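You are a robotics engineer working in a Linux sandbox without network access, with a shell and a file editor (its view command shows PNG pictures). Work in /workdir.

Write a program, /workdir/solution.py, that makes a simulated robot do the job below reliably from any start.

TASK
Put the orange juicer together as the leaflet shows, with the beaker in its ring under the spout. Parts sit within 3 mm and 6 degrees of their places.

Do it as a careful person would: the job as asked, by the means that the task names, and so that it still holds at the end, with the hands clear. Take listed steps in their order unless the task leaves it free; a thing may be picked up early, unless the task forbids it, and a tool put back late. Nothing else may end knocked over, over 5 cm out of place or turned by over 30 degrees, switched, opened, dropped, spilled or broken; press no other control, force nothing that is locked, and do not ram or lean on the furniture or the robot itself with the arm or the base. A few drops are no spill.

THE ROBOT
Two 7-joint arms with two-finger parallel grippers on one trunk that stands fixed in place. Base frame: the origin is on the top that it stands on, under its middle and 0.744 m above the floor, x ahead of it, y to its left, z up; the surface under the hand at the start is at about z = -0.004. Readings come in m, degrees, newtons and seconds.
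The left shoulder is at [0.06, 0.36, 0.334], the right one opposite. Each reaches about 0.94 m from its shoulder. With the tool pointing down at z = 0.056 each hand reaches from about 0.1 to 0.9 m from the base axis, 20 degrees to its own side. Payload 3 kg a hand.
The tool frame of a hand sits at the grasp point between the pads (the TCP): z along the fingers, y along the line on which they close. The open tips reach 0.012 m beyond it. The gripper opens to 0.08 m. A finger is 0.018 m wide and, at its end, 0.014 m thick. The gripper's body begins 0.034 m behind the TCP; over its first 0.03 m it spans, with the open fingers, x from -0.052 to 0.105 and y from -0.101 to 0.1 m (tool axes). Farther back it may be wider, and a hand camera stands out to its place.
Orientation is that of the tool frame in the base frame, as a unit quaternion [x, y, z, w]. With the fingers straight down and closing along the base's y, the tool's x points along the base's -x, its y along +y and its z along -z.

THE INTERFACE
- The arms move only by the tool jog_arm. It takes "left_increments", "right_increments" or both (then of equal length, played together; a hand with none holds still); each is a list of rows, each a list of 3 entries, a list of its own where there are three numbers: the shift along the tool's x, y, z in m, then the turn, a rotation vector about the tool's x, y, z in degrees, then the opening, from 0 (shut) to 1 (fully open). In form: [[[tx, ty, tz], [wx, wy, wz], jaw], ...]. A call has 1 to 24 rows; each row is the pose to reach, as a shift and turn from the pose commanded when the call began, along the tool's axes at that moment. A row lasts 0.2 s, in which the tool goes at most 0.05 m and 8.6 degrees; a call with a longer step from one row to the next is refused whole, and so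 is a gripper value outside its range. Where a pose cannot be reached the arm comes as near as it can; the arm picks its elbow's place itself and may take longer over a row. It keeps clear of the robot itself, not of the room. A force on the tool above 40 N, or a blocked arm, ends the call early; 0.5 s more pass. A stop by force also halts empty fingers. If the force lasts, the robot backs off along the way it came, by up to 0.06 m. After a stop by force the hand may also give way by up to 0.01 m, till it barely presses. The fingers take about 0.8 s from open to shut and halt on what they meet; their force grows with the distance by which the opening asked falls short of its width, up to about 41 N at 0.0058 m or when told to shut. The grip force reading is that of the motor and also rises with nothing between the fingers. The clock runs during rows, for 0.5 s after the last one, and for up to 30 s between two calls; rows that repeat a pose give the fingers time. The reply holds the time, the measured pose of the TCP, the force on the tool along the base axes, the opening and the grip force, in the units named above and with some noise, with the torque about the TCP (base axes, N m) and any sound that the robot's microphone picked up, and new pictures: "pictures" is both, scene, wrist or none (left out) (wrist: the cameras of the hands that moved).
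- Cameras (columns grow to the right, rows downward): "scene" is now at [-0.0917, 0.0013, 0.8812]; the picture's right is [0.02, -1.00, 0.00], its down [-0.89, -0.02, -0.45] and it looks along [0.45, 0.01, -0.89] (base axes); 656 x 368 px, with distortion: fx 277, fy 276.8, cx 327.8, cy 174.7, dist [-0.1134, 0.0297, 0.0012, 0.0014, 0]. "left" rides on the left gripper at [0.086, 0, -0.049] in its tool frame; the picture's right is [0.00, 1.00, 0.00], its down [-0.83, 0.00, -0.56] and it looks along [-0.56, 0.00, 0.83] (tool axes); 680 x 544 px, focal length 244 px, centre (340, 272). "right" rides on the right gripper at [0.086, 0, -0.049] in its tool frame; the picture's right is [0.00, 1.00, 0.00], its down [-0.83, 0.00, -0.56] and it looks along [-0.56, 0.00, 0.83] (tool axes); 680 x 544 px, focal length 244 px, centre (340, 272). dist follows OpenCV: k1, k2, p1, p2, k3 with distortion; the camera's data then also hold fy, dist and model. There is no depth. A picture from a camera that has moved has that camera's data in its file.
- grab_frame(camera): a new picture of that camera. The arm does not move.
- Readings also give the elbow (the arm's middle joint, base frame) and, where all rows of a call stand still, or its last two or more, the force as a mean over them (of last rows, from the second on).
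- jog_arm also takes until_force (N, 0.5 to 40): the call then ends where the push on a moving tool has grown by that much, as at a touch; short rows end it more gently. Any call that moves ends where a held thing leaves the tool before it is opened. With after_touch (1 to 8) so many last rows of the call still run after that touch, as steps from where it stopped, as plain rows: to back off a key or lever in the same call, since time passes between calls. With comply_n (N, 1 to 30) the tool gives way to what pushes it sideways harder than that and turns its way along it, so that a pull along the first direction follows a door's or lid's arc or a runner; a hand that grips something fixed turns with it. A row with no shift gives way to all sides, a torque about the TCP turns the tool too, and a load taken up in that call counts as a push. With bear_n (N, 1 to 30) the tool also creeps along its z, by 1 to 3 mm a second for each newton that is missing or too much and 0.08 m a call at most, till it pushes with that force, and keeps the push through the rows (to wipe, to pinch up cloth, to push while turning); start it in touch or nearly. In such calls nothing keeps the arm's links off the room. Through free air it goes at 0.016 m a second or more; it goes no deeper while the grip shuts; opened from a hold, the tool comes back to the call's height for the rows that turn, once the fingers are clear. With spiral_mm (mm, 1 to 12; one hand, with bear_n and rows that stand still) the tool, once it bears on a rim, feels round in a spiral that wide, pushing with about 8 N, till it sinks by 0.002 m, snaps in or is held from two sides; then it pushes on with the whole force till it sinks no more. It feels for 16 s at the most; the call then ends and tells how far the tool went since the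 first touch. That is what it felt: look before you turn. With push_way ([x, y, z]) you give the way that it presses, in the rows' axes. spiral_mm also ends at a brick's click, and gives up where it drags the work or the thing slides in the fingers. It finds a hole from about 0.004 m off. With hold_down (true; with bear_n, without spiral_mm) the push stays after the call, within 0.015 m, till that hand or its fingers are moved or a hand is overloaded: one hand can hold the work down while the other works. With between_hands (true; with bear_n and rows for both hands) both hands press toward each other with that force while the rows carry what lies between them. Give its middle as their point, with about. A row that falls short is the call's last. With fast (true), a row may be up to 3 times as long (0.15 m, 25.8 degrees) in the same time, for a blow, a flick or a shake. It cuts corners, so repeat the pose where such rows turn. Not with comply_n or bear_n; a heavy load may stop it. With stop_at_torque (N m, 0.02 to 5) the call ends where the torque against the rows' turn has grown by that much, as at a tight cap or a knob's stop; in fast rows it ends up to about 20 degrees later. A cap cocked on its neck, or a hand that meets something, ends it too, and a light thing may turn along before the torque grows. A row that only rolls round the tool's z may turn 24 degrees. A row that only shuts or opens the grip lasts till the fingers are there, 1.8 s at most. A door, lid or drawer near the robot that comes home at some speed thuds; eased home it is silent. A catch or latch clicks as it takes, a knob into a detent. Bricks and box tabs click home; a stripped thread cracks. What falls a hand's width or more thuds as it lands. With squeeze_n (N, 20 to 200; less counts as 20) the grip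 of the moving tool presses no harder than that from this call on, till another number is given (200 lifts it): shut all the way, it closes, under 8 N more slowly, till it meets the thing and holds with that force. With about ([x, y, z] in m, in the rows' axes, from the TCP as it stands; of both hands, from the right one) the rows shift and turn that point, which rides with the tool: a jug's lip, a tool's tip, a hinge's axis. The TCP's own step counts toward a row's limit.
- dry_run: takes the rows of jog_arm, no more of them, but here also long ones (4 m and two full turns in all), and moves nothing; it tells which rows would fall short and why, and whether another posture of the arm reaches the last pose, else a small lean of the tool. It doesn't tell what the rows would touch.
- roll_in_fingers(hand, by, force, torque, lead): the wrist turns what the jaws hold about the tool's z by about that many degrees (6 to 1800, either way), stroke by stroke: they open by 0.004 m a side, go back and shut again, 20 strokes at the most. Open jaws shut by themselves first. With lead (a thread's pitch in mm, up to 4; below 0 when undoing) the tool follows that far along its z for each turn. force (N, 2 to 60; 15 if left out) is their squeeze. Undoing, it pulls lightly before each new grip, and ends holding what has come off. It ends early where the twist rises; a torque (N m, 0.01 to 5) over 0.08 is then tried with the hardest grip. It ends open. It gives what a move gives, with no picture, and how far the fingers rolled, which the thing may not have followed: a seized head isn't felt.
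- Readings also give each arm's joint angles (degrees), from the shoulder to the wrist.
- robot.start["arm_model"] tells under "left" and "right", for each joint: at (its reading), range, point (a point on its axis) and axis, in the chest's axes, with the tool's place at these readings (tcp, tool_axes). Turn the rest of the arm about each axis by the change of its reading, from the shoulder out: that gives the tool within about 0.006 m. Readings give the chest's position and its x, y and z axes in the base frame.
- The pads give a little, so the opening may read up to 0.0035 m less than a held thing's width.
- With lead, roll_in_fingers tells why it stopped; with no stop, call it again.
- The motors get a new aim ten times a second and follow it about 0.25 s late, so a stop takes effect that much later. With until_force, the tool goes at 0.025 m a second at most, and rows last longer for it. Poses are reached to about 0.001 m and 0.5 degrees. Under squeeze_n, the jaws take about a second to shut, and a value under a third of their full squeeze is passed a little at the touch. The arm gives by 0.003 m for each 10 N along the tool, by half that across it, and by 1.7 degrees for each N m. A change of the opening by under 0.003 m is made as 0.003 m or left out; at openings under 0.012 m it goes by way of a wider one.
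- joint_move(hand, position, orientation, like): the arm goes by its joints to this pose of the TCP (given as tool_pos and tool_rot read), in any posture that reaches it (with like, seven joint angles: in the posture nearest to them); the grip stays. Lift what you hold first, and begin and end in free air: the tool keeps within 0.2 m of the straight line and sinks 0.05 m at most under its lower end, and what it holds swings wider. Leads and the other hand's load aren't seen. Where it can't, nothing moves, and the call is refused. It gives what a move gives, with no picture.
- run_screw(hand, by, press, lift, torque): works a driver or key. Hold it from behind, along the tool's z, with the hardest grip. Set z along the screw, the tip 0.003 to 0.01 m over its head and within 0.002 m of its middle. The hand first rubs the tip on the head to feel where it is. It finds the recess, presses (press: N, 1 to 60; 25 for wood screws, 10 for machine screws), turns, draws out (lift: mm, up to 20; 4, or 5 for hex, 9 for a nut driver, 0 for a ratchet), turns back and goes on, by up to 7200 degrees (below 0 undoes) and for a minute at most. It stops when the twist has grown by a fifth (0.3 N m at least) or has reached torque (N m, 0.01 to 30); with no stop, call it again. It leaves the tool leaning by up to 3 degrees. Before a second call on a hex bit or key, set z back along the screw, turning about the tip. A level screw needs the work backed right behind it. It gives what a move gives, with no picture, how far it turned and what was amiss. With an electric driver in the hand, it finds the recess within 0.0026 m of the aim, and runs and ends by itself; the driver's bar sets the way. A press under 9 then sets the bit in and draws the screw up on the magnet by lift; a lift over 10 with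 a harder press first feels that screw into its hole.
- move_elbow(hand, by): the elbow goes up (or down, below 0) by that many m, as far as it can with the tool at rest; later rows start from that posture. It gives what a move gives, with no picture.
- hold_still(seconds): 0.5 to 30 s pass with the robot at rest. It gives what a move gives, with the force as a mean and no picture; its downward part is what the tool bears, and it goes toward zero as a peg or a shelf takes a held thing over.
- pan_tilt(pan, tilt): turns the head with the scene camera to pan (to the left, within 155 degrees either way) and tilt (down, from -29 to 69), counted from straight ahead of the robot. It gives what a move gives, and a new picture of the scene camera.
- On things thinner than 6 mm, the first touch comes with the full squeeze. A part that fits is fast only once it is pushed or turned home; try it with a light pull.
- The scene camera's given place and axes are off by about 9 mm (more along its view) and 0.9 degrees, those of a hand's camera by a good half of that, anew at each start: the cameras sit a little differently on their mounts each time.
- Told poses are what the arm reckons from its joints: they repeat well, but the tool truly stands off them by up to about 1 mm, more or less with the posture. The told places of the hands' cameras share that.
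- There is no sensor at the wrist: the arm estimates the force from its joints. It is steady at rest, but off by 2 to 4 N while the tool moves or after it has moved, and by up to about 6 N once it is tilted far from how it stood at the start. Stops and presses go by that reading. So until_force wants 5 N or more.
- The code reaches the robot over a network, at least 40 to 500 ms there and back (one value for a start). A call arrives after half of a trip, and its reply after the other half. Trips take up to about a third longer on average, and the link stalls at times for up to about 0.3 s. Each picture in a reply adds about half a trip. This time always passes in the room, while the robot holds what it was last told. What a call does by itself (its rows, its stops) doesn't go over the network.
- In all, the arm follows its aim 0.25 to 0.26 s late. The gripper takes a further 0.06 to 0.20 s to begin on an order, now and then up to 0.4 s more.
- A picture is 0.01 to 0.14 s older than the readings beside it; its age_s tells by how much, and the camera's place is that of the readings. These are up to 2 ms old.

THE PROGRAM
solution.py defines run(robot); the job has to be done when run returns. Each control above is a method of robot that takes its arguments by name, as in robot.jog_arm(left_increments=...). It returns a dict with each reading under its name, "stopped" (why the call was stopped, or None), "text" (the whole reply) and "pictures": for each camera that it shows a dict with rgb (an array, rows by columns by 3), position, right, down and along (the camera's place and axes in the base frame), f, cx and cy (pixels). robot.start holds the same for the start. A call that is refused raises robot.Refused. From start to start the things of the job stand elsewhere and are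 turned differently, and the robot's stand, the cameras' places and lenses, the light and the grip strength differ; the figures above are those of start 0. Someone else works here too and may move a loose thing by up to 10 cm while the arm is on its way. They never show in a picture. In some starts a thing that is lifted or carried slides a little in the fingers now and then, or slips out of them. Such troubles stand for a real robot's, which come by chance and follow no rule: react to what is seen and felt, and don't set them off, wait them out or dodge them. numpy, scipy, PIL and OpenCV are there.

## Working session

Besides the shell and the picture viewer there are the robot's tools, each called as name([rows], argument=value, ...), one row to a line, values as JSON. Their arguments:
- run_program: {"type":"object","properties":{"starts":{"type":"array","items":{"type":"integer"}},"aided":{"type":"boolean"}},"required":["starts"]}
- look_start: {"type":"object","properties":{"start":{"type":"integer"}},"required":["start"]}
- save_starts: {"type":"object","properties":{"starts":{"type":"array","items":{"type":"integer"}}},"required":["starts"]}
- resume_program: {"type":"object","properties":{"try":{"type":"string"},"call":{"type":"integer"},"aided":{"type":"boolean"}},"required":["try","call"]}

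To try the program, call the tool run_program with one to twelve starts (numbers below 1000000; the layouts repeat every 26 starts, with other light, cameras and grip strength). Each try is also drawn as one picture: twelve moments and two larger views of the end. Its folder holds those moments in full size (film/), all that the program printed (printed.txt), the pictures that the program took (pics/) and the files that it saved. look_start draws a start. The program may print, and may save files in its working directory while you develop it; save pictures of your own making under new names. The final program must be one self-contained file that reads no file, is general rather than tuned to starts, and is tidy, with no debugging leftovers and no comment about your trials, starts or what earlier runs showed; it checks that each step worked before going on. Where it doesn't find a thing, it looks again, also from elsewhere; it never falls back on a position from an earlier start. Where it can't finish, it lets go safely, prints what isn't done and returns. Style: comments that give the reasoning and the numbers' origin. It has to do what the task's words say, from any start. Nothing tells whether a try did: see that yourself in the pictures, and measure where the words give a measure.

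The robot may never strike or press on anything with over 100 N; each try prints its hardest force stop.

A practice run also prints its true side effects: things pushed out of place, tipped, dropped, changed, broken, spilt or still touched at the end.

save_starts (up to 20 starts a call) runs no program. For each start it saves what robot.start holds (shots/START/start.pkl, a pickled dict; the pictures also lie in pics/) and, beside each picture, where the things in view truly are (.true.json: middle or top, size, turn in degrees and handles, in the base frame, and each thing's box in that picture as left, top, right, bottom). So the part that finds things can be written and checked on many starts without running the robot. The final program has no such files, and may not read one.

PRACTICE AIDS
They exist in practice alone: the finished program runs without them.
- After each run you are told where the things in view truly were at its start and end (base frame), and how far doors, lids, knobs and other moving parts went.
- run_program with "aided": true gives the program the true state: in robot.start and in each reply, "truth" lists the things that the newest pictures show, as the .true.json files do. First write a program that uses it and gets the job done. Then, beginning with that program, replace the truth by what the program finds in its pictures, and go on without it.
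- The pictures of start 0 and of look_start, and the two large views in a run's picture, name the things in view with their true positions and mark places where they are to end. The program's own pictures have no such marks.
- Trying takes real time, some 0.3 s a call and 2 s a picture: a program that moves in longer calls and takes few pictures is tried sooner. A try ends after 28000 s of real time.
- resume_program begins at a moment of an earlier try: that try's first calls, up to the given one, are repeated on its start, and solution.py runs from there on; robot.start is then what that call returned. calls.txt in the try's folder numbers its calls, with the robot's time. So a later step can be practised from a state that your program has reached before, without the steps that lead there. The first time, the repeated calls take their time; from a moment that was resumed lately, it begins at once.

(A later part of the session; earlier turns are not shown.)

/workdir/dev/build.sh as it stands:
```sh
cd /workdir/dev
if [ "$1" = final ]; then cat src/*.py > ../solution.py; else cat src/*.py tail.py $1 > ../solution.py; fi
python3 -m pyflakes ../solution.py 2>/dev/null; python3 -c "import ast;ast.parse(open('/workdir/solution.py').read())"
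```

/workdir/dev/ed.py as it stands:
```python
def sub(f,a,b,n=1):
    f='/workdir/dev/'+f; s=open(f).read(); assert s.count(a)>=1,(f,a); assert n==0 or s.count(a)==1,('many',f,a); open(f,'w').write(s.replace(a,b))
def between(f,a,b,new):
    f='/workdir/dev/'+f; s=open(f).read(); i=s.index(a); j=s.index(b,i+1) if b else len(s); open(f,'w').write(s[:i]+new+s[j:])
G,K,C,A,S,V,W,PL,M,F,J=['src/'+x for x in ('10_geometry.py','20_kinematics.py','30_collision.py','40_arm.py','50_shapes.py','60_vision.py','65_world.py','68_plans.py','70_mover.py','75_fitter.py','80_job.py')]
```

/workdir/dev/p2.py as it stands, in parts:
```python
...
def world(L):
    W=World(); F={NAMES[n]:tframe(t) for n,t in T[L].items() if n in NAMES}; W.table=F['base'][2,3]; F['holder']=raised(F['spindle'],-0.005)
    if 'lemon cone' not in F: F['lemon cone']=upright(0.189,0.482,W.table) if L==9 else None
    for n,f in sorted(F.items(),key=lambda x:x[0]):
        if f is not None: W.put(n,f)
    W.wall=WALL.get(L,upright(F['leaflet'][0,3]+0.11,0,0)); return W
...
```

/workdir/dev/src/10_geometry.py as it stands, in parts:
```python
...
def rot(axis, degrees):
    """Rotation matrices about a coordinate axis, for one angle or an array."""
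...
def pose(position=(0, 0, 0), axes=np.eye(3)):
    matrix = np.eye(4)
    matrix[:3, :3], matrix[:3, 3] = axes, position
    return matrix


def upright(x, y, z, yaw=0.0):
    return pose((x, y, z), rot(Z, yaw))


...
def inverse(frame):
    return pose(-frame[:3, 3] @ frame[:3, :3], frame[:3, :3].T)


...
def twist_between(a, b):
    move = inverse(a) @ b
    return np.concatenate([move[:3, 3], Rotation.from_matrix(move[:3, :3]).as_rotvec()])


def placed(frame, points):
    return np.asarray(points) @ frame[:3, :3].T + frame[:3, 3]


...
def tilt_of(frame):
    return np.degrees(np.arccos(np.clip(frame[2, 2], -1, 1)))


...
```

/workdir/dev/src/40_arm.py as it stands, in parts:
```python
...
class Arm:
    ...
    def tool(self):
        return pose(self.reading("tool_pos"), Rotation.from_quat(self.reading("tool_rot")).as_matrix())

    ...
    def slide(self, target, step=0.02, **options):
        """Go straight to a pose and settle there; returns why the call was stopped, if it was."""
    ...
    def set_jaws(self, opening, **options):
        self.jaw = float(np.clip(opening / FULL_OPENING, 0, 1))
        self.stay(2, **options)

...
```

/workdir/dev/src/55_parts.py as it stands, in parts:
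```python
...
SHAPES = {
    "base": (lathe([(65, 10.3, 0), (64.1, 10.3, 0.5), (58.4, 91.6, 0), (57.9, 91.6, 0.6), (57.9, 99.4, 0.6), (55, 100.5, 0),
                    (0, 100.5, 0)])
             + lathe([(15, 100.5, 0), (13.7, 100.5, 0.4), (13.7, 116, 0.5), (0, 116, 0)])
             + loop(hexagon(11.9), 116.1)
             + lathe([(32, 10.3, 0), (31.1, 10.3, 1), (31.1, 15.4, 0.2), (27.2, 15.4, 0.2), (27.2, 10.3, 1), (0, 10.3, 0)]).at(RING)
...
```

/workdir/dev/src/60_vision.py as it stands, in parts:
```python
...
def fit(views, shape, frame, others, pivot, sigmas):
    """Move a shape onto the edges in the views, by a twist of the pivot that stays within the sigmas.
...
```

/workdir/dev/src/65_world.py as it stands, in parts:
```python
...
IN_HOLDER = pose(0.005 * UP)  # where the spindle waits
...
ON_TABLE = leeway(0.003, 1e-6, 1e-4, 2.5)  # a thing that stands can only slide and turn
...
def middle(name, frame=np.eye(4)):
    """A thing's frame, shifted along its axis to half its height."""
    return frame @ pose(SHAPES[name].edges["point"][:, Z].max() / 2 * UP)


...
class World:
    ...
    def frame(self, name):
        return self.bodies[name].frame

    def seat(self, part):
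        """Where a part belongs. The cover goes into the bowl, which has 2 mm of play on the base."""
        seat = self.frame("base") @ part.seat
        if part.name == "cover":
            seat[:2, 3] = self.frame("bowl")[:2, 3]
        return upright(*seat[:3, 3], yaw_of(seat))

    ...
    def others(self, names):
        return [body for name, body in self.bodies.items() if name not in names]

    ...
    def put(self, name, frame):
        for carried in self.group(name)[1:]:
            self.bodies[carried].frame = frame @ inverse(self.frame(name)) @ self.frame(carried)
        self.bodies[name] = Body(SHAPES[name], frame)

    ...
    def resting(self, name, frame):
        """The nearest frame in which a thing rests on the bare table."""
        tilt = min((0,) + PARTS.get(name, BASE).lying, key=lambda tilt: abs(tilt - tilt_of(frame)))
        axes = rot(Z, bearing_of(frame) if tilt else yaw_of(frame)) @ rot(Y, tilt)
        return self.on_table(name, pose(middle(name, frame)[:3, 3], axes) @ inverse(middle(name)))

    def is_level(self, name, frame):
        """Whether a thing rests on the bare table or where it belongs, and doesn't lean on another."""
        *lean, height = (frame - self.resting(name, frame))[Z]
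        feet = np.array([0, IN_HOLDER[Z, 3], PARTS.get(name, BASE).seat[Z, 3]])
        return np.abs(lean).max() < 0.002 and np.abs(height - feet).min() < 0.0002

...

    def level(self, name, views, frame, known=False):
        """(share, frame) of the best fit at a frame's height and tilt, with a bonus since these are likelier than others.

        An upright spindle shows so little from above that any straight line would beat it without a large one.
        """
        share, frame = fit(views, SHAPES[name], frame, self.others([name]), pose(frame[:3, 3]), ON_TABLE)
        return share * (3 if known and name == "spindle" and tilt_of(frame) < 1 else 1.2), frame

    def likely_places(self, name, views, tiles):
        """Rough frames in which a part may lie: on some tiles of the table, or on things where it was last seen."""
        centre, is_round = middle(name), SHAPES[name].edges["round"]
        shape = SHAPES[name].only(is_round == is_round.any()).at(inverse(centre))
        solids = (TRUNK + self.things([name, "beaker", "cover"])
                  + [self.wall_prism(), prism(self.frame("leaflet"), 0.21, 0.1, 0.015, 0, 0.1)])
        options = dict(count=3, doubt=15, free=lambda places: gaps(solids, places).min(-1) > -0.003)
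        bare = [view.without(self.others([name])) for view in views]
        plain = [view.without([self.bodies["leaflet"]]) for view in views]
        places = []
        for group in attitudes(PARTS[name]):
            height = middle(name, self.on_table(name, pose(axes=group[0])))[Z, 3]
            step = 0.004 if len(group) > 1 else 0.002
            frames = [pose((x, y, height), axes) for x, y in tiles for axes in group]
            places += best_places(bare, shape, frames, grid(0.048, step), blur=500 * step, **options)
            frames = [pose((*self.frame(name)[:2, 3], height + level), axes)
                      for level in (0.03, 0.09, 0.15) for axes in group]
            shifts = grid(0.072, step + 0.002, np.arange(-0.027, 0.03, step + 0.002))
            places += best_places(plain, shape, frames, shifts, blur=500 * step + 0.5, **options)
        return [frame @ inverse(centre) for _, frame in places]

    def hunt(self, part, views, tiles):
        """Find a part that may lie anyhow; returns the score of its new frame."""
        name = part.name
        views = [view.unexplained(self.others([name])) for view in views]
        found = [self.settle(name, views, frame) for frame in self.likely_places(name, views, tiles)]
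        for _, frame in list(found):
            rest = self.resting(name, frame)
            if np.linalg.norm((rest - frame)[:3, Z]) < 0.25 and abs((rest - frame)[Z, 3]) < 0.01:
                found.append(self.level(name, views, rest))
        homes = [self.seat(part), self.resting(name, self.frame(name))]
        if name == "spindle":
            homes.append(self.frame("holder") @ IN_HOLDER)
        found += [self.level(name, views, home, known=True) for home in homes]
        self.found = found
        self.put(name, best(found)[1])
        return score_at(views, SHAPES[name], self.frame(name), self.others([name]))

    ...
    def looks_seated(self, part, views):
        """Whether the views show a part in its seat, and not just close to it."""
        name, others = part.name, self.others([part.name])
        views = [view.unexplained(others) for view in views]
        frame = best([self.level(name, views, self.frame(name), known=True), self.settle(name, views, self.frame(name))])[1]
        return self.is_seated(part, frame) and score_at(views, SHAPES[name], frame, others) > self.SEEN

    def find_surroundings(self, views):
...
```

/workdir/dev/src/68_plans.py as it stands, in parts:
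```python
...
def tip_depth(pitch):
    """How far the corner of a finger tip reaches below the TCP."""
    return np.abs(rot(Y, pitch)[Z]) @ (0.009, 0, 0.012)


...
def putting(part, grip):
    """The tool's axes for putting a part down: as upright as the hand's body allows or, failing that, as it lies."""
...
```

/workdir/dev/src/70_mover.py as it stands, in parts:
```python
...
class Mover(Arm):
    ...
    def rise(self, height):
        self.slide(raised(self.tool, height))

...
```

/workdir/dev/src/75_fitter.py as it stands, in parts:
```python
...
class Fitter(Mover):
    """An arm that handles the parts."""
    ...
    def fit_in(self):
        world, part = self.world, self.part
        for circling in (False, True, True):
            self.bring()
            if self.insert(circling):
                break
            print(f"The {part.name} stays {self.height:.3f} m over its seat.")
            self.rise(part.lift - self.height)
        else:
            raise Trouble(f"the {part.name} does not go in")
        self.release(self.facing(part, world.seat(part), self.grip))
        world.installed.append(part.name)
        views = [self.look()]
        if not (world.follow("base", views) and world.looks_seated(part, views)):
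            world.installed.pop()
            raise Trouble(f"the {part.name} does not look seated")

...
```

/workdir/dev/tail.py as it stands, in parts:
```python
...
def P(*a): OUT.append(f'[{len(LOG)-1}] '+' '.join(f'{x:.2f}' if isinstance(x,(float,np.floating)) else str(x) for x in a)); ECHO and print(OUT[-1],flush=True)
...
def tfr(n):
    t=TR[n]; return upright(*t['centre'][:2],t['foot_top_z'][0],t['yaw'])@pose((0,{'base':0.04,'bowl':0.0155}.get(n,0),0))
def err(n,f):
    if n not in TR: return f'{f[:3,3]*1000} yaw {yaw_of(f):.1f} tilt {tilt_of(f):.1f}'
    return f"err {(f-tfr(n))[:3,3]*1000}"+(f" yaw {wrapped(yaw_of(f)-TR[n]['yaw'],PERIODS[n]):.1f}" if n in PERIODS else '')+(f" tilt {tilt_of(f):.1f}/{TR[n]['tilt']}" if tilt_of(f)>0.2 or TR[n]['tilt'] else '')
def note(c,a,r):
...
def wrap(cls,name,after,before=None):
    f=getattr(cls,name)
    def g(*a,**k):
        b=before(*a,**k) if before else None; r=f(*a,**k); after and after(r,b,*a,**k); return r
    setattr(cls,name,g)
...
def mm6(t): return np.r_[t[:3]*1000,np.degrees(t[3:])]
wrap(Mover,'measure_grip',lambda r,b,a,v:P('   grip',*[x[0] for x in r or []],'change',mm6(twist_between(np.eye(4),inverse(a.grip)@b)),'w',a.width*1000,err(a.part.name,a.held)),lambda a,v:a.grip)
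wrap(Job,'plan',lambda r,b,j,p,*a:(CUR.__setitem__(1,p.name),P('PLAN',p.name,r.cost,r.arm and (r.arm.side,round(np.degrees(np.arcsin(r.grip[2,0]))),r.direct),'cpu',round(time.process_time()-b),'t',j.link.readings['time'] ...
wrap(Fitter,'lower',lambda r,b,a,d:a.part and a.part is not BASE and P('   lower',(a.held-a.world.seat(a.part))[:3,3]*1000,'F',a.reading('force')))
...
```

```bash
cd /workdir/dev; export OMP_NUM_THREADS=1; PYTHONPATH=. python3 -c "
from ed import *
sub(W,'''    \"\"\"The ways in which a part rests on a level top, in one list for each tilt; the slim spindle needs finer steps.\"\"\"
    yaws = range(0, 180, 7)''','''    \"\"\"The ways in which a part rests on a level top, in one list for each tilt.

    The slim spindle needs finer steps. Its ends are alike, and the one toward the robot counts as its top.
    \"\"\"
    yaws = range(90, 270, 7)''')
"; (timeout 560 python3 p9.py 3 1 22 beaker > /tmp/a.txt 2>&1 & timeout 560 python3 p9.py 4 1 12 "orange cone" "lemon cone" > /tmp/b.txt 2>&1; wait); cat /tmp/a.txt /tmp/b.txt | sed 's/pitch //; s/ at [0-9]* z [0-9]*//' | cut -c1-90
```

```text
bea 21 [ 0.36 -0.21] 91 cover 0: 3.3 r 40/-48 skew 0 w 58/78 end 0 0
bea 2 [ 0.11 -0.15] 35 strai 0: 4.8 r 40/-48 skew 0 w 58/78 end 0 0
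bea 6 [ 0.57 -0.17] -178 cover -1: 18.2 r 10/10 skew 30 w 68/80 end 88 1
bea 4 [ 0.7  -0.14] -100 wall 0: NONE 1
bea 8 [ 0.33 -0.05] -103 cover 0: 13.4 r 10/10 skew 15 w 60/80 end 88 1
bea 16 [0.48 0.07] -10 leafl 1: NONE 1
bea 1 [ 0.44 -0.55] 12 wall 222: 3.5 r 40/-48 skew 0 w 58/78 end 0 0
bea 23 [ 0.54 -0.55] -130 wall 119: 11.0 r -0/0 skew 0 w 55/76 end 88 1
bea 7 [0.45 0.19] 78 leafl 0: NONE 1
bea 18 [ 0.47 -0.12] -114 cover 0: 8.6 r -10/70 skew 0 w 48/76 end 8 0
bea 24 [ 0.61 -0.02] -44 leafl 1: NONE 1
bea 19 [0.49 0.  ] 146 base 1: 6.0 l -10/70 skew 0 w 56/76 end 8 0
bea 5 [ 0.33 -0.04] 107 base -1: 18.2 l -20/-20 skew 30 w 68/80 end 88 1
bea 18 [ 0.23 -0.07] -13 strai 1: 3.3 r 40/-48 skew 0 w 58/78 end 0 0
bea 8 [0.18 0.  ] 76 holde 1: 5.2 r -10/70 skew 0 w 56/76 end 8 0
bea 20 [0.45 0.19] 77 leafl 0: NONE 1
bea 21 [ 0.38 -0.15] -113 cover 1: 10.7 r -30/58 skew 0 w 47/76 end 0 1
bea 1 [ 0.41 -0.55] -160 trunk 228: 11.3 r 10/10 skew 0 w 55/76 end 88 1
bea 16 [0.56 0.06] 173 leafl 0: NONE 1
bea 3 [ 0.7 -0. ] 142 wall 1: 5.6 r 40/-48 skew 0 w 58/78 end 0 0
bea 3 [ 0.69 -0.1 ] -92 wall 0: NONE 1
bea 5 [0.27 0.3 ] -30 bowl 0: 4.7 l 30/-56 skew 0 w 58/78 end 2 0
ora 18 [ 0.73 -0.47] -176 wall 1: 8.5 r -30/62 skew 0 w 57/78 end 27 1
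ora 24 [0.42 0.08] -141 base 1: 17.1 l -30/-30 skew 38 w 62/80 end 119 2
ora 15 [ 0.26 -0.02] -41 base -1: 10.3 r 50/-48 skew 0 w 42/70 end 21 1
ora 4 [0.62 0.05] 167 leafl 0: 22.0 r -40/-40 skew 58 w 35/80 end 119 3
ora 25 [ 0.34 -0.  ] 139 base 1: 11.4 r -0/0 skew 0 w 57/78 end 119 1
ora 25 [ 0.67 -0.3 ] 70 wall 0: 21.7 r -40/-40 skew 58 w 35/80 end 119 3
ora 10 [ 0.52 -0.02] 171 leafl 0: 17.2 r -10/-10 skew 13 w 58/79 end 119 2
ora 24 [0.48 0.07] -129 leafl 0: NONE 3
ora 2 [0.38 0.01] -24 base 0: 14.4 r 50/-38 skew 13 w 53/80 end 34 2
ora 6 [ 0.41 -0.05] 168 base -0: 11.8 r -10/-10 skew 38 w 62/80 end 119 1
ora 17 [0.47 0.55] -13 leafl 28: 8.8 l -20/69 skew 13 w 57/80 end 33 1
ora 11 [0.71 0.  ] -97 wall 0: 17.0 l 50/50 skew 49 w 62/80 end 119 2
lem 8 [0.5  0.34] -59 leafl 0: 13.5 l -10/-10 skew 53 w 51/72 end 113 2
lem 13 [0.45 0.34] 125 leafl 0: 10.7 l -30/64 skew 27 w 50/70 end 35 1
lem 16 [0.41 0.55] -16 leafl 29: 8.7 l -20/64 skew 14 w 41/78 end 32 1
lem 12 [0.49 0.38] 113 leafl 0: 7.1 l -30/61 skew 0 w 41/74 end 22 1
lem 4 [0.12 0.17] -50 holde 0: 8.1 r -20/60 skew 0 w 42/74 end 33 1
lem 10 [0.05 0.22] 169 trunk -2: 16.4 r -30/-30 skew 67 w 46/74 end 113 3
lem 0 [0.33 0.27] -114 holde 1: 8.7 r -20/60 skew 0 w 42/74 end 33 1
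lem 24 [0.49 0.29] 103 leafl 0: 12.7 l -10/-10 skew 53 w 52/72 end 113 2
lem 19 [ 0.34 -0.55] -158 trunk 207: 9.5 r -30/58 skew 14 w 49/76 end 29 1
lem 9 [0.44 0.49] -94 leafl 0: 14.1 l -10/-10 skew 67 w 44/76 end 113 2
lem 16 [0.43 0.27] -132 leafl 1: 9.5 l 50/-38 skew 14 w 49/70 end 29 1
lem 16 [0.43 0.28] -76 leafl 0: 15.2 l -10/-10 skew 63 w 44/76 end 113 2
```

```bash
cd /workdir/dev; export OMP_NUM_THREADS=1; PYTHONPATH=. python3 -c "
from ed import *
sub(PL,'''        passed = np.abs(points @ rot(Y, pitch)[X]) < 0.016  # by the fingers on their way down
''','''        aside, _, below = rot(Y, pitch) @ points.T
        passed = (np.abs(aside) < 0.016) & (below < tip_depth(pitch))  # by the fingers on their way down
''')
"; (timeout 560 python3 p9.py 3 1 22 beaker > /tmp/a.txt 2>&1 & timeout 560 python3 p9.py 5 1 50 beaker > /tmp/b.txt 2>&1; wait); cat /tmp/a.txt /tmp/b.txt | grep "wall [01]:\|leafl [01]:\|NONE"| sed 's/pitch //' | cut -c1-90
```

```text
bea 4 [ 0.7  -0.14] -100 wall 0: 16.9 r -30/-30 skew 88 at 38 z 52 w 74/80 end 88 1
bea 16 [0.48 0.07] -10 leafl 1: 17.4 r -30/-30 skew 88 at 38 z 54 w 74/80 end 88 1
bea 7 [0.45 0.19] 78 leafl 0: 13.8 l -0/0 skew 88 at 38 z 52 w 74/80 end 88 1
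bea 24 [ 0.61 -0.02] -44 leafl 1: NONE 1
bea 20 [0.45 0.19] 77 leafl 0: 13.9 l 0/0 skew 88 at 38 z 52 w 74/80 end 88 1
bea 16 [0.56 0.06] 173 leafl 0: 17.0 r -30/-30 skew 88 at 38 z 54 w 74/80 end 88 1
bea 3 [ 0.7 -0. ] 142 wall 1: 5.6 r 40/-48 skew 0 at 64 z 35 w 58/78 end 0 1
bea 3 [ 0.69 -0.1 ] -92 wall 0: 18.0 r -30/-30 skew 88 at 38 z 54 w 74/80 end 88 1
bea 3 [ 0.64 -0.18] 18 wall 0: 12.0 r -10/-10 skew 0 at 28 z 27 w 55/76 end 88 1
bea 3 [ 0.67 -0.03] -71 wall 0: 16.6 r -30/-30 skew 88 at 38 z 54 w 74/80 end 88 1
bea 6 [ 0.67 -0.18] 35 wall 0: 14.5 r -10/-10 skew 15 at 28 z 33 w 60/80 end 88 1
bea 24 [ 0.66 -0.07] -73 wall 0: 16.9 r -30/-30 skew 88 at 38 z 54 w 74/80 end 88 1
bea 16 [ 0.6  -0.09] -69 wall 0: 17.2 r -30/-30 skew 88 at 38 z 54 w 74/80 end 88 1
bea 18 [0.68 0.06] -55 wall 0: 20.9 l 60/60 skew 88 at 38 z 54 w 74/80 end 88 1
bea 12 [ 0.53 -0.05] -21 leafl 0: 17.4 r -30/-30 skew 88 at 38 z 54 w 74/80 end 88 1
bea 16 [0.45 0.07] -26 leafl 0: 15.2 r -20/-20 skew 88 at 38 z 54 w 74/80 end 88 1
bea 20 [0.45 0.28] 77 leafl 0: 13.8 l 0/0 skew 88 at 38 z 52 w 74/80 end 88 1
bea 3 [ 0.67 -0.17] 79 wall 0: 16.4 r -30/-30 skew 88 at 38 z 54 w 74/80 end 88 1
bea 20 [0.46 0.27] -99 leafl 0: 13.9 l 0/0 skew 88 at 38 z 52 w 74/80 end 88 1
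bea 18 [ 0.73 -0.06] -139 wall 0: 5.1 r 50/-38 skew 0 at 64 z 29 w 58/78 end 0 1
bea 6 [0.66 0.18] -54 wall 0: 23.0 l 60/60 skew 88 at 38 z 53 w 74/80 end 88 1
bea 7 [0.47 0.27] 131 leafl 0: 4.4 l 40/-48 skew 0 at 64 z 29 w 58/78 end 0 1
bea 14 [ 0.67 -0.07] 77 wall 0: 18.4 r -30/-30 skew 88 at 38 z 52 w 74/80 end 88 1
```

```bash
cd /workdir/dev; PYTHONPATH=. python3 - <<'E'
from ed import *
T='tail.py'
sub(T,'''    return f"err {(f-tfr(n))''','''    if tilt_of(f)>8 or TR[n]['tilt']>8: return f"cerr {(placed(middle(n,f),(0,-0.0155*(n=='bowl'),0))-TR[n]['centre'])*1000} tilt {tilt_of(f):.0f}/{TR[n]['tilt']}"
    return f"err {(f-tfr(n))''')
between(T,"wrap(Mover,'measure_grip'","wrap(Job,'plan'",'''_best=best; LB=[]
def best(pairs):
    pairs=list(pairs); LB[:]=pairs; return _best(pairs)
_score_at=score_at; LS=[0]
def score_at(*a,**k): LS[0]=_score_at(*a,**k); return LS[0]
wrap(Mover,'measure_grip',lambda r,b,a,v:P('   grip',LB[0][0],max(x[0] for x in LB[1:]),'change',mm6(twist_between(np.eye(4),inverse(a.grip)@b)),'w',a.width*1000,err(a.part.name,a.held)),lambda a,v:a.grip)
wrap(World,'hunt',lambda r,b,w,p,v,t:P('HUNT',p.name,len(v),'score',r,'share',max(x[0] for x in LB),w.frame(p.name)[:3,3]*1000,err(p.name,w.frame(p.name)),'level',w.is_level(p.name,w.frame(p.name))))
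wrap(World,'looks_seated',lambda r,b,w,p,v:P('SEATED?',p.name,r,'level',LB[0][0],'free',LB[1][0],'score',LS[0],*[f"{(f-w.seat(p))[:3,3]*1000} t{tilt_of(f):.0f}" for _,f in LB],err(p.name,w.frame(p.name))))
wrap(Job,'plan_rescue',lambda r,b,j,p,f:r.arm and P('RESCUE',r.arm.side,'pitch',*[round(np.degrees(np.arcsin(t[2,0]))) for t in(j.world.frame(p.name)@r.grip,putting(r.part,r.grip))],'skew',round(np.degrees(np.arcsin(min(1,abs(r.grip[2,1]))))),'at',r.grip[:3,3]*1000,'w',r.part.width*1000,'end',tilt_of(putting(r.part,r.grip)@inverse(r.grip))))
wrap(Fitter,'square_up',lambda r,b,a,f,g:P('   square',b*1000,a.width*1000,err('spindle',r)),lambda a,f,g:a.width)
''')
E
sh build.sh
```

```text
(no output)
```

run_program(starts=[65,66,68,72], aided=true)

```text
start 65: the program ran to its end; ended at 694 s after 339 calls; force stops 0; side effects: none; picture: runs/027_start65/film.png
truly, at the start (base frame, m): juicer base middle [0.509, -0.035, 0.052], turned -101.0 degrees; juice beaker middle [0.296, -0.017, 0.032], turned -109.0 degrees; drive spindle middle [0.246, 0.141, 0.034], turned -125.0 degrees; juicer bowl middle [0.265, 0.323, 0.017], turned -111.0 degrees; pulp strainer middle [0.229, -0.305, 0.002], turned -162.0 degrees; lemon cone middle [0.386, 0.139, 0.016], turned -20.0 degrees; orange cone middle [0.118, -0.058, 0.021], turned -60.0 degrees; dust cover middle [0.593, -0.247, 0.038], turned 140.0 degrees; leaflet middle [0.564, 0.322, 0.127], turned -90.0 degrees
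truly, at the end (base frame, m): juicer base middle [0.509, -0.035, 0.052], turned -101.0 degrees; juice beaker middle [0.442, -0.021, 0.042], turned 54.0 degrees; juicer bowl middle [0.533, -0.04, 0.117], turned -101.0 degrees; pulp strainer middle [0.549, -0.043, 0.124], turned -51.0 degrees; orange cone middle [0.549, -0.044, 0.162], turned 91.0 degrees; dust cover middle [0.549, -0.043, 0.176], turned 125.0 degrees
The beaker is in its place.
The spindle is in its place.
The bowl is in its place.
Trying again: the strainer does not look seated.
The strainer is in its place.
Trying again: the lemon cone slipped out of the fingers.
The lemon cone is in its place.
The orange cone is in its place.
The cover is in its place.
The juicer is put together.

start 66: the program ran to its end; ended at 503 s after 325 calls; force stops 0; side effects: none; picture: runs/027_start66/film.png
truly, at the start (base frame, m): juicer base middle [0.383, 0.221, 0.05], turned 175.0 degrees; juice beaker middle [0.299, -0.02, 0.03], turned 120.0 degrees; drive spindle middle [0.256, 0.176, 0.032], turned -99.0 degrees; juicer bowl middle [0.319, 0.493, 0.015], turned -12.0 degrees; pulp strainer middle [0.247, -0.301, 0.0], turned -84.0 degrees; lemon cone middle [0.154, 0.221, 0.014], turned -17.0 degrees; orange cone middle [0.443, -0.097, 0.019], turned -179.0 degrees; dust cover middle [0.509, -0.265, 0.036], turned -119.0 degrees; leaflet middle [0.612, 0.298, 0.125], turned -93.0 degrees; spindle holder middle [0.256, 0.176, 0.004], turned -99.0 degrees
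truly, at the end (base frame, m): juicer base middle [0.383, 0.221, 0.05], turned 175.0 degrees; juice beaker middle [0.39, 0.29, 0.04], turned 158.0 degrees; juicer bowl middle [0.382, 0.196, 0.115], turned 174.0 degrees; pulp strainer middle [0.38, 0.181, 0.122], turned -38.0 degrees; orange cone middle [0.381, 0.181, 0.16], turned -153.0 degrees; dust cover middle [0.38, 0.18, 0.174], turned -139.0 degrees
The beaker is in its place.
The spindle is in its place.
The bowl is in its place.
The strainer is in its place.
The lemon cone is in its place.
The orange cone is in its place.
Trying again: the cover slipped out of the fingers.
The cover is in its place.
The juicer is put together.

start 68: the program ran to its end; ended at 480 s after 287 calls; force stops 0; side effects: none; picture: runs/027_start68/film.png
truly, at the start (base frame, m): juicer base middle [0.3, 0.039, 0.052], turned 94.0 degrees; juice beaker middle [0.437, -0.127, 0.031], turned -109.0 degrees; drive spindle middle [0.253, 0.166, 0.034], turned -79.0 degrees; juicer bowl middle [0.277, 0.353, 0.016], turned -168.0 degrees; pulp strainer middle [0.165, -0.16, 0.002], turned 8.0 degrees; lemon cone middle [0.36, 0.204, 0.015], turned 3.0 degrees; orange cone middle [0.334, -0.124, 0.021], turned 59.0 degrees; dust cover middle [0.417, -0.405, 0.038], turned 28.0 degrees; leaflet middle [0.551, 0.298, 0.126], turned -90.0 degrees; spindle holder middle [0.253, 0.166, 0.006], turned -79.0 degrees
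truly, at the end (base frame, m): juicer base middle [0.3, 0.039, 0.052], turned 94.0 degrees; juice beaker middle [0.369, 0.044, 0.041], turned -92.0 degrees; drive spindle middle [0.26, 0.037, 0.129], turned 154.0 degrees; juicer bowl middle [0.277, 0.038, 0.116], turned 93.0 degrees; pulp strainer middle [0.261, 0.037, 0.124], turned -70.0 degrees; lemon cone middle [0.261, 0.037, 0.153], turned 153.0 degrees; orange cone middle [0.261, 0.037, 0.162], turned 12.0 degrees; dust cover middle [0.262, 0.038, 0.176], turned 34.0 degrees
The beaker is in its place.
The spindle is in its place.
The bowl is in its place.
The strainer is in its place.
The lemon cone is in its place.
The orange cone is in its place.
The cover is in its place.
The juicer is put together.

start 72: the program ran to its end; ended at 492 s after 295 calls; force stops 0; side effects: none; picture: runs/027_start72/film.png
truly, at the start (base frame, m): juicer base middle [0.307, 0.092, 0.051], turned 88.0 degrees; juice beaker middle [0.392, 0.287, 0.03], turned 111.0 degrees; drive spindle middle [0.263, 0.218, 0.033], turned -94.0 degrees; juicer bowl middle [0.356, 0.439, 0.015], turned 75.0 degrees; pulp strainer middle [0.148, -0.187, 0.001], turned -42.0 degrees; lemon cone middle [0.172, 0.234, 0.014], turned 17.0 degrees; orange cone middle [0.251, -0.045, 0.02], turned -82.0 degrees; dust cover middle [0.416, -0.271, 0.037], turned -70.0 degrees; leaflet middle [0.59, 0.38, 0.125], turned -94.0 degrees
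truly, at the end (base frame, m): juicer base middle [0.307, 0.092, 0.051], turned 88.0 degrees; juice beaker middle [0.377, 0.09, 0.04], turned 93.0 degrees; drive spindle middle [0.267, 0.093, 0.128], turned -155.0 degrees; juicer bowl middle [0.284, 0.093, 0.115], turned 87.0 degrees; pulp strainer middle [0.268, 0.094, 0.123], turned -113.0 degrees; lemon cone middle [0.267, 0.094, 0.152], turned 24.0 degrees; orange cone middle [0.268, 0.094, 0.161], turned -27.0 degrees; dust cover middle [0.269, 0.094, 0.175], turned -93.0 degrees
The beaker is in its place.
The spindle is in its place.
The bowl is in its place.
Trying again: the strainer does not look seated.
The strainer is in its place.
The lemon cone is in its place.
The orange cone is in its place.
The cover is in its place.
The juicer is put together.
```

```bash
cd /workdir/runs; grep -h "SEATED\|HUNT\|square" 027_*/dev.txt | sed 's/^\[[0-9]*\] *//' | sort -s -k1,2 | cut -c1-150
```

```text
HUNT cover 4 score 0.61 share 0.42 [ 500.7 -264.8   -7.7] err [ 0.7 -0.8  0.3] level True
HUNT lemon cone 4 score 0.71 share 0.67 [386.3 138.   -5.4] err [ 0.3 -1.   0.6] level True
HUNT strainer 4 score 0.59 share 0.44 [549.  -42.3 116.5] err [-0.   0.7  0.5] level True
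HUNT strainer 4 score 0.47 share 0.30 [268.3  92.9 113.7] err [ 0.3 -1.1 -1.3] level False
SEATED? beaker True level 0.59 free 0.50 score 0.75 [ 0.1  0.2 -0. ] t0 [0.1 0.4 0. ] t0 err [-0.3  0.4  0.7]
SEATED? beaker True level 0.55 free 0.47 score 0.75 [ 0.1  0.  -0. ] t0 [ 0.3  0.1 -0.1] t0 err [-0.  -0.1  1.1] tilt 0.4/0
SEATED? beaker True level 0.66 free 0.55 score 0.79 [-0. -0. -0.] t0 [ 0.  -0.  -0.1] t0 err [-0.1 -0.6 -0.2]
SEATED? beaker True level 0.65 free 0.54 score 0.80 [0.1 0.1 0. ] t0 [0.6 0.3 0.2] t0 err [-0.8  0.2 -0.7] tilt 0.3/0
SEATED? bowl True level 0.69 free 0.58 score 0.74 [ 0.1 -0.  -0. ] t0 [ 0.1  0.2 -0.3] t0 err [0.  0.8 0.8] yaw -0.6
SEATED? bowl True level 0.53 free 0.47 score 0.62 [-0. -0.  0.] t0 [-0.1 -0.2  0. ] t0 err [0.2 0.3 0.7] yaw 0.7 tilt 0.4/0
SEATED? bowl True level 0.58 free 0.52 score 0.70 [0.1 0.  0. ] t0 [ 0.1  0.  -0.1] t0 err [-0.4 -0.5 -0. ] yaw 0.4 tilt 0.3/0
SEATED? bowl True level 0.53 free 0.45 score 0.67 [0.1 0.  0. ] t0 [ 0.3 -0.1  0.3] t0 err [-0.2 -0.5 -0.6] yaw 1.3 tilt 0.3/0
SEATED? cover True level 0.33 free 0.18 score 0.55 [1.  0.3 0. ] t0 [11.3  1.1  2.3] t8 err [-0.6  0.  -0.5]
SEATED? cover True level 0.46 free 0.39 score 0.64 [-0.1 -0.4 -0. ] t0 [-0.1 -0.7  0.1] t0 err [0.4 0.6 0.6]
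SEATED? cover True level 0.46 free 0.43 score 0.75 [ 0.   0.3 -0. ] t0 [0.6 0.5 1. ] t0 err [-1.  -1.3 -1.4]
SEATED? cover True level 0.43 free 0.37 score 0.74 [-0.1  0.1  0. ] t0 [0.4 0.2 0.8] t0 err [-0.7  0.  -1.4]
SEATED? lemon cone True level 0.47 free 0.40 score 0.81 [0.9 0.8 0. ] t0 [0.5 0.5 0.7] t0 err [-0.4 -0.2  0.5]
SEATED? lemon cone True level 0.41 free 0.41 score 0.85 [-1.2  0.2  0. ] t0 [-1.3  1.2  1.8] t1 err [ 1.7 -1.3  0.3]
SEATED? lemon cone True level 0.48 free 0.45 score 0.78 [-0.8 -0.4  0. ] t0 [-0.4 -0.2  1.4] t1 err [ 1.3 -0.3 -0.8]
SEATED? lemon cone True level 0.41 free 0.38 score 0.74 [-1.  -0.3  0. ] t0 [-0.4 -0.4  1.2] t0 err [ 0.3  0.3 -0.7]
SEATED? orange cone True level 0.26 free 0.24 score 0.74 [ 0.7 -0.3  0. ] t0 [ 2.4 -1.6  1.7] t11 err [-0.9  0.   0.5]
SEATED? orange cone True level 0.25 free 0.29 score 0.78 [-0.5 -1.6  0. ] t0 [0.8 0.5 2.8] t2 err [-0.3 -0.2  0.6]
SEATED? orange cone True level 0.25 free 0.31 score 0.78 [0.7 0.3 0. ] t0 [1.1 0.6 1.8] t2 err [ 0.2 -0.2 -0.9]
SEATED? orange cone True level 0.22 free 0.19 score 0.65 [-1.8  0.3  0. ] t0 [-2.1  0.7  1.9] t6 err [ 0.4  0.3 -1. ]
SEATED? spindle True level 0.64 free 0.19 score 0.50 [-0.2  0.2  0. ] t0 [-2.6  1.3 -1.4] t3 err [ 0.6 -0.1  0.5] yaw -0.4
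SEATED? spindle True level 0.43 free 0.14 score 0.42 [-0.2  0.2  0. ] t0 [ 4.6 -3.3  4.9] t12 err [ 0.2 -0.8  0.2] yaw 0.5
SEATED? spindle True level 0.77 free 0.23 score 0.56 [ 0.1 -0.   0. ] t0 [-4.1  0.8 -1.2] t2 err [ 0.1 -0.6 -0.5] yaw 0.6
SEATED? spindle True level 0.69 free 0.15 score 0.51 [-0.1 -0.1  0. ] t0 [-13.    0.8   6.8] t18 err [ 0.5  0.6 -0.3] yaw 0.3
SEATED? strainer False level 0.12 free 0.16 score 0.26 [-0.2  0.4  0. ] t0 [0.4 0.1 1.1] t0 err [-0.9 -0.9  0.5]
SEATED? strainer True level 0.29 free 0.28 score 0.42 [ 0.2 -1.3  0. ] t0 [-1.9  1.5 -1.5] t5 err [-0.4  0.8  0.5]
SEATED? strainer True level 0.24 free 0.30 score 0.49 [-0.3 -1.   0. ] t0 [ 0.2 -0.2  1.4] t0 err [ 0.3 -0.4 -0.6]
SEATED? strainer False level 0.15 free 0.14 score 0.25 [0.4 0.8 0. ] t0 [ 1.6 -2.6 -0.7] t6 err [ 0.4 -0.1 -1.1]
square 11.80 11.80 err [-0.3 -0.1  0.6] yaw 0.3
square 11.80 11.80 err [0.2 0.1 0.2] yaw 2.1
square 11.90 11.90 err [0.5 0.4 0.2] yaw -1.1
square 12.00 12.00 err [-0.2  0.1 -0.2] yaw -0.9
```

```bash
cd /workdir/dev; PYTHONPATH=. python3 - <<'E'
from ed import *
between(W,'    def level(','    def likely_places(','''    def level(self, name, views, frame, known=False):
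        """(share, frame) of the best fit at a frame's height and tilt.

        These are likelier than others, so the share gets a bonus, and more so at a known place. An upright
        spindle shows so little from above that any straight line would beat it without a large one.
        """
        share, frame = fit(views, SHAPES[name], frame, self.others([name]), pose(frame[:3, 3]), ON_TABLE)
        return share * (1.2 if not known else 3 if name == "spindle" else 1.5), frame

''')
sub(W,'''        homes = [self.seat(part), self.resting(name, self.frame(name))]
        if name == "spindle":
            homes.append(self.frame("holder") @ IN_HOLDER)
''','''        homes = [self.seat(part)]
        if name == "spindle":
            homes += [self.frame("holder") @ IN_HOLDER, upright(*self.frame(name)[:2, 3], self.table)]
''')
sub(W,'score_at(views, SHAPES[name], frame, others) > self.SEEN\n','score_at(views, SHAPES[name], frame, others) > self.SEEN / 2\n')
sub(J,'''                        world.installed.append(part.name)
''','''                        world.put(part.name, world.seat(part))
                        world.installed.append(part.name)
''')
E
cat > e6.py <<'E'
_lift=Fitter.lift; DONE=set()
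def lift(a):
    _lift(a); n=a.part.name
    if a.part.lying and n not in DONE:
        DONE.add(n); a.rise(0.06); a.slide(a.tool@pose(axes=rot(Y,{'beaker':35,'spindle':30}.get(n,62)-np.degrees(np.arcsin(a.tool[2,0])))),until_force=10); P('INJECT',n); a.set_jaws(0.08); a.set_jaws(0)
Fitter.lift=lift
E
sh build.sh e6.py
```

```text
(no output)
```

run_program(starts=[89,90,104,106], aided=true)

```text
start 89: the program ran to its end; ended at 1494 s after 718 calls; force stops 0; side effects: none; picture: runs/028_start89/film.png
truly, at the start (base frame, m): juicer base middle [0.303, -0.089, 0.051], turned -89.0 degrees; juice beaker middle [0.398, -0.251, 0.03], turned 24.0 degrees; drive spindle middle [0.215, 0.048, 0.033], turned -76.0 degrees; juicer bowl middle [0.276, 0.308, 0.015], turned -109.0 degrees; pulp strainer middle [0.259, -0.395, 0.001], turned -171.0 degrees; lemon cone middle [0.316, 0.055, 0.014], turned -23.0 degrees; orange cone middle [0.566, 0.013, 0.02], turned -60.0 degrees; dust cover middle [0.608, -0.259, 0.037], turned -128.0 degrees; leaflet middle [0.591, 0.288, 0.125], turned -88.0 degrees
truly, at the end (base frame, m): juicer base middle [0.303, -0.089, 0.051], turned -89.0 degrees; juice beaker middle [0.234, -0.091, 0.04], turned 98.0 degrees; juicer bowl middle [0.328, -0.089, 0.115], turned -89.0 degrees; pulp strainer middle [0.343, -0.088, 0.123], turned 77.0 degrees; lemon cone middle [0.343, -0.088, 0.152], turned 92.0 degrees; orange cone middle [0.646, 0.042, 0.016], turned 84.0 degrees; dust cover middle [0.608, -0.259, 0.037], turned -128.0 degrees
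Trying again: the beaker slipped out of the fingers.
The beaker is in its place.
Trying again: the spindle slipped out of the fingers.
The spindle is in its place.
The bowl is in its place.
The strainer is in its place.
Trying again: the lemon cone slipped out of the fingers.
The lemon cone is in its place.
Trying again: the orange cone slipped out of the fingers.
Trying again: no hand reaches both the part and its seat.
Trying again: no hand reaches both the part and its seat.
Trying again: no hand reaches both the part and its seat.
Trying again: no hand reaches both the part and its seat.
Trying again: no hand reaches both the part and its seat.
Trying again: no hand reaches both the part and its seat.
Not done, since the orange cone could not be fitted. Still to be fitted: orange cone, cover.

start 90: the program ran to its end; ended at 2194 s after 1014 calls; force stops 0; side effects: none; picture: runs/028_start90/film.png
truly, at the start (base frame, m): juicer base middle [0.378, -0.018, 0.057], turned 169.0 degrees; juice beaker middle [0.546, -0.1, 0.037], turned 5.0 degrees; drive spindle middle [0.169, 0.016, 0.039], turned -75.0 degrees; juicer bowl middle [0.37, 0.251, 0.022], turned -65.0 degrees; pulp strainer middle [0.253, -0.449, 0.007], turned -3.0 degrees; lemon cone middle [0.132, 0.204, 0.021], turned 174.0 degrees; orange cone middle [0.397, -0.205, 0.026], turned 161.0 degrees; dust cover middle [0.56, -0.396, 0.043], turned -21.0 degrees; leaflet middle [0.599, 0.172, 0.132], turned -94.0 degrees; spindle holder middle [0.169, 0.016, 0.011], turned -75.0 degrees
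truly, at the end (base frame, m): juicer base middle [0.379, -0.018, 0.057], turned 169.0 degrees; juice beaker middle [0.392, 0.049, 0.047], turned 109.0 degrees; juicer bowl middle [0.374, -0.043, 0.122], turned 169.0 degrees; pulp strainer middle [0.371, -0.058, 0.129], turned 85.0 degrees; orange cone middle [0.372, -0.059, 0.167], turned 49.0 degrees; dust cover middle [0.372, -0.057, 0.181], turned 25.0 degrees
Trying again: the beaker slipped out of the fingers.
The beaker is in its place.
Trying again: the spindle slipped out of the fingers.
Trying again: the left hand can't get to the spindle.
Trying again: the right hand can't get to the spindle.
Trying again: the spindle slipped out of the fingers.
The spindle is in its place.
The bowl is in its place.
The strainer is in its place.
Trying again: the lemon cone slipped out of the fingers.
The lemon cone is in its place.
Trying again: the orange cone slipped out of the fingers.
Trying again: the orange cone slipped out of the fingers.
The orange cone is in its place.
Trying again: the cover slipped out of the fingers.
The cover is in its place.
The juicer is put together.

start 104: the program ran to its end; ended at 1789 s after 914 calls; force stops 0; side effects: none; picture: runs/028_start104/film.png
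truly, at the start (base frame, m): juicer base middle [0.372, 0.024, 0.054], turned 88.0 degrees; juice beaker middle [0.39, -0.131, 0.034], turned 159.0 degrees; drive spindle middle [0.316, 0.195, 0.036], turned -61.0 degrees; juicer bowl middle [0.376, 0.386, 0.019], turned -148.0 degrees; pulp strainer middle [0.195, -0.236, 0.004], turned -36.0 degrees; lemon cone middle [0.207, 0.285, 0.018], turned 84.0 degrees; orange cone middle [0.167, 0.168, 0.023], turned -88.0 degrees; dust cover middle [0.472, -0.28, 0.04], turned -16.0 degrees; leaflet middle [0.613, 0.338, 0.129], turned -88.0 degrees; spindle holder middle [0.316, 0.195, 0.008], turned -61.0 degrees
truly, at the end (base frame, m): juicer base middle [0.372, 0.024, 0.054], turned 88.0 degrees; juicer bowl middle [0.347, 0.024, 0.119], turned 87.0 degrees; pulp strainer middle [0.332, 0.025, 0.126], turned -21.0 degrees; orange cone middle [0.332, 0.025, 0.164], turned -37.0 degrees; dust cover middle [0.332, 0.025, 0.178], turned 50.0 degrees
Trying again: the beaker slipped out of the fingers.
The beaker is in its place.
Trying again: the spindle slipped out of the fingers.
Trying again: the jaws shut to 0.0000 m on the spindle.
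The spindle is in its place.
The bowl is in its place.
The strainer is in its place.
Trying again: the lemon cone slipped out of the fingers.
Trying again: the lemon cone slipped out of the fingers.
Trying again: the lemon cone slipped out of the fingers.
The lemon cone is in its place.
Trying again: the orange cone slipped out of the fingers.
Trying again: the orange cone slipped out of the fingers.
Trying again: the orange cone slipped out of the fingers.
Trying again: the orange cone slipped out of the fingers.
The orange cone is in its place.
The cover is in its place.
The juicer is put together.

start 106: the program ran to its end; ended at 1657 s after 812 calls; force stops 0; side effects: none; picture: runs/028_start106/film.png
truly, at the start (base frame, m): juicer base middle [0.328, 0.091, 0.049], turned -84.0 degrees; juice beaker middle [0.138, 0.058, 0.028], turned 127.0 degrees; drive spindle middle [0.282, 0.223, 0.031], turned -101.0 degrees; juicer bowl middle [0.265, 0.419, 0.013], turned 119.0 degrees; pulp strainer middle [0.208, -0.184, -0.001], turned -90.0 degrees; lemon cone middle [0.412, 0.238, 0.012], turned -6.0 degrees; orange cone middle [0.265, -0.056, 0.018], turned -44.0 degrees; dust cover middle [0.502, -0.131, 0.035], turned -120.0 degrees; leaflet middle [0.598, 0.38, 0.124], turned -87.0 degrees; spindle holder middle [0.282, 0.223, 0.003], turned -101.0 degrees
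truly, at the end (base frame, m): juicer base middle [0.328, 0.091, 0.049], turned -84.0 degrees; juice beaker middle [0.259, 0.085, 0.038], turned 127.0 degrees; juicer bowl middle [0.353, 0.093, 0.113], turned -84.0 degrees; pulp strainer middle [0.368, 0.095, 0.121], turned -14.0 degrees; orange cone middle [0.368, 0.095, 0.159], turned -47.0 degrees; dust cover middle [0.369, 0.095, 0.173], turned -93.0 degrees
Trying again: the beaker slipped out of the fingers.
The beaker is in its place.
Trying again: the spindle slipped out of the fingers.
Trying again: the jaws shut to 0.0129 m on the spindle.
The spindle is in its place.
The bowl is in its place.
The strainer is in its place.
Trying again: the lemon cone slipped out of the fingers.
The lemon cone is in its place.
Trying again: the orange cone slipped out of the fingers.
The orange cone is in its place.
The cover is in its place.
The juicer is put together.
```

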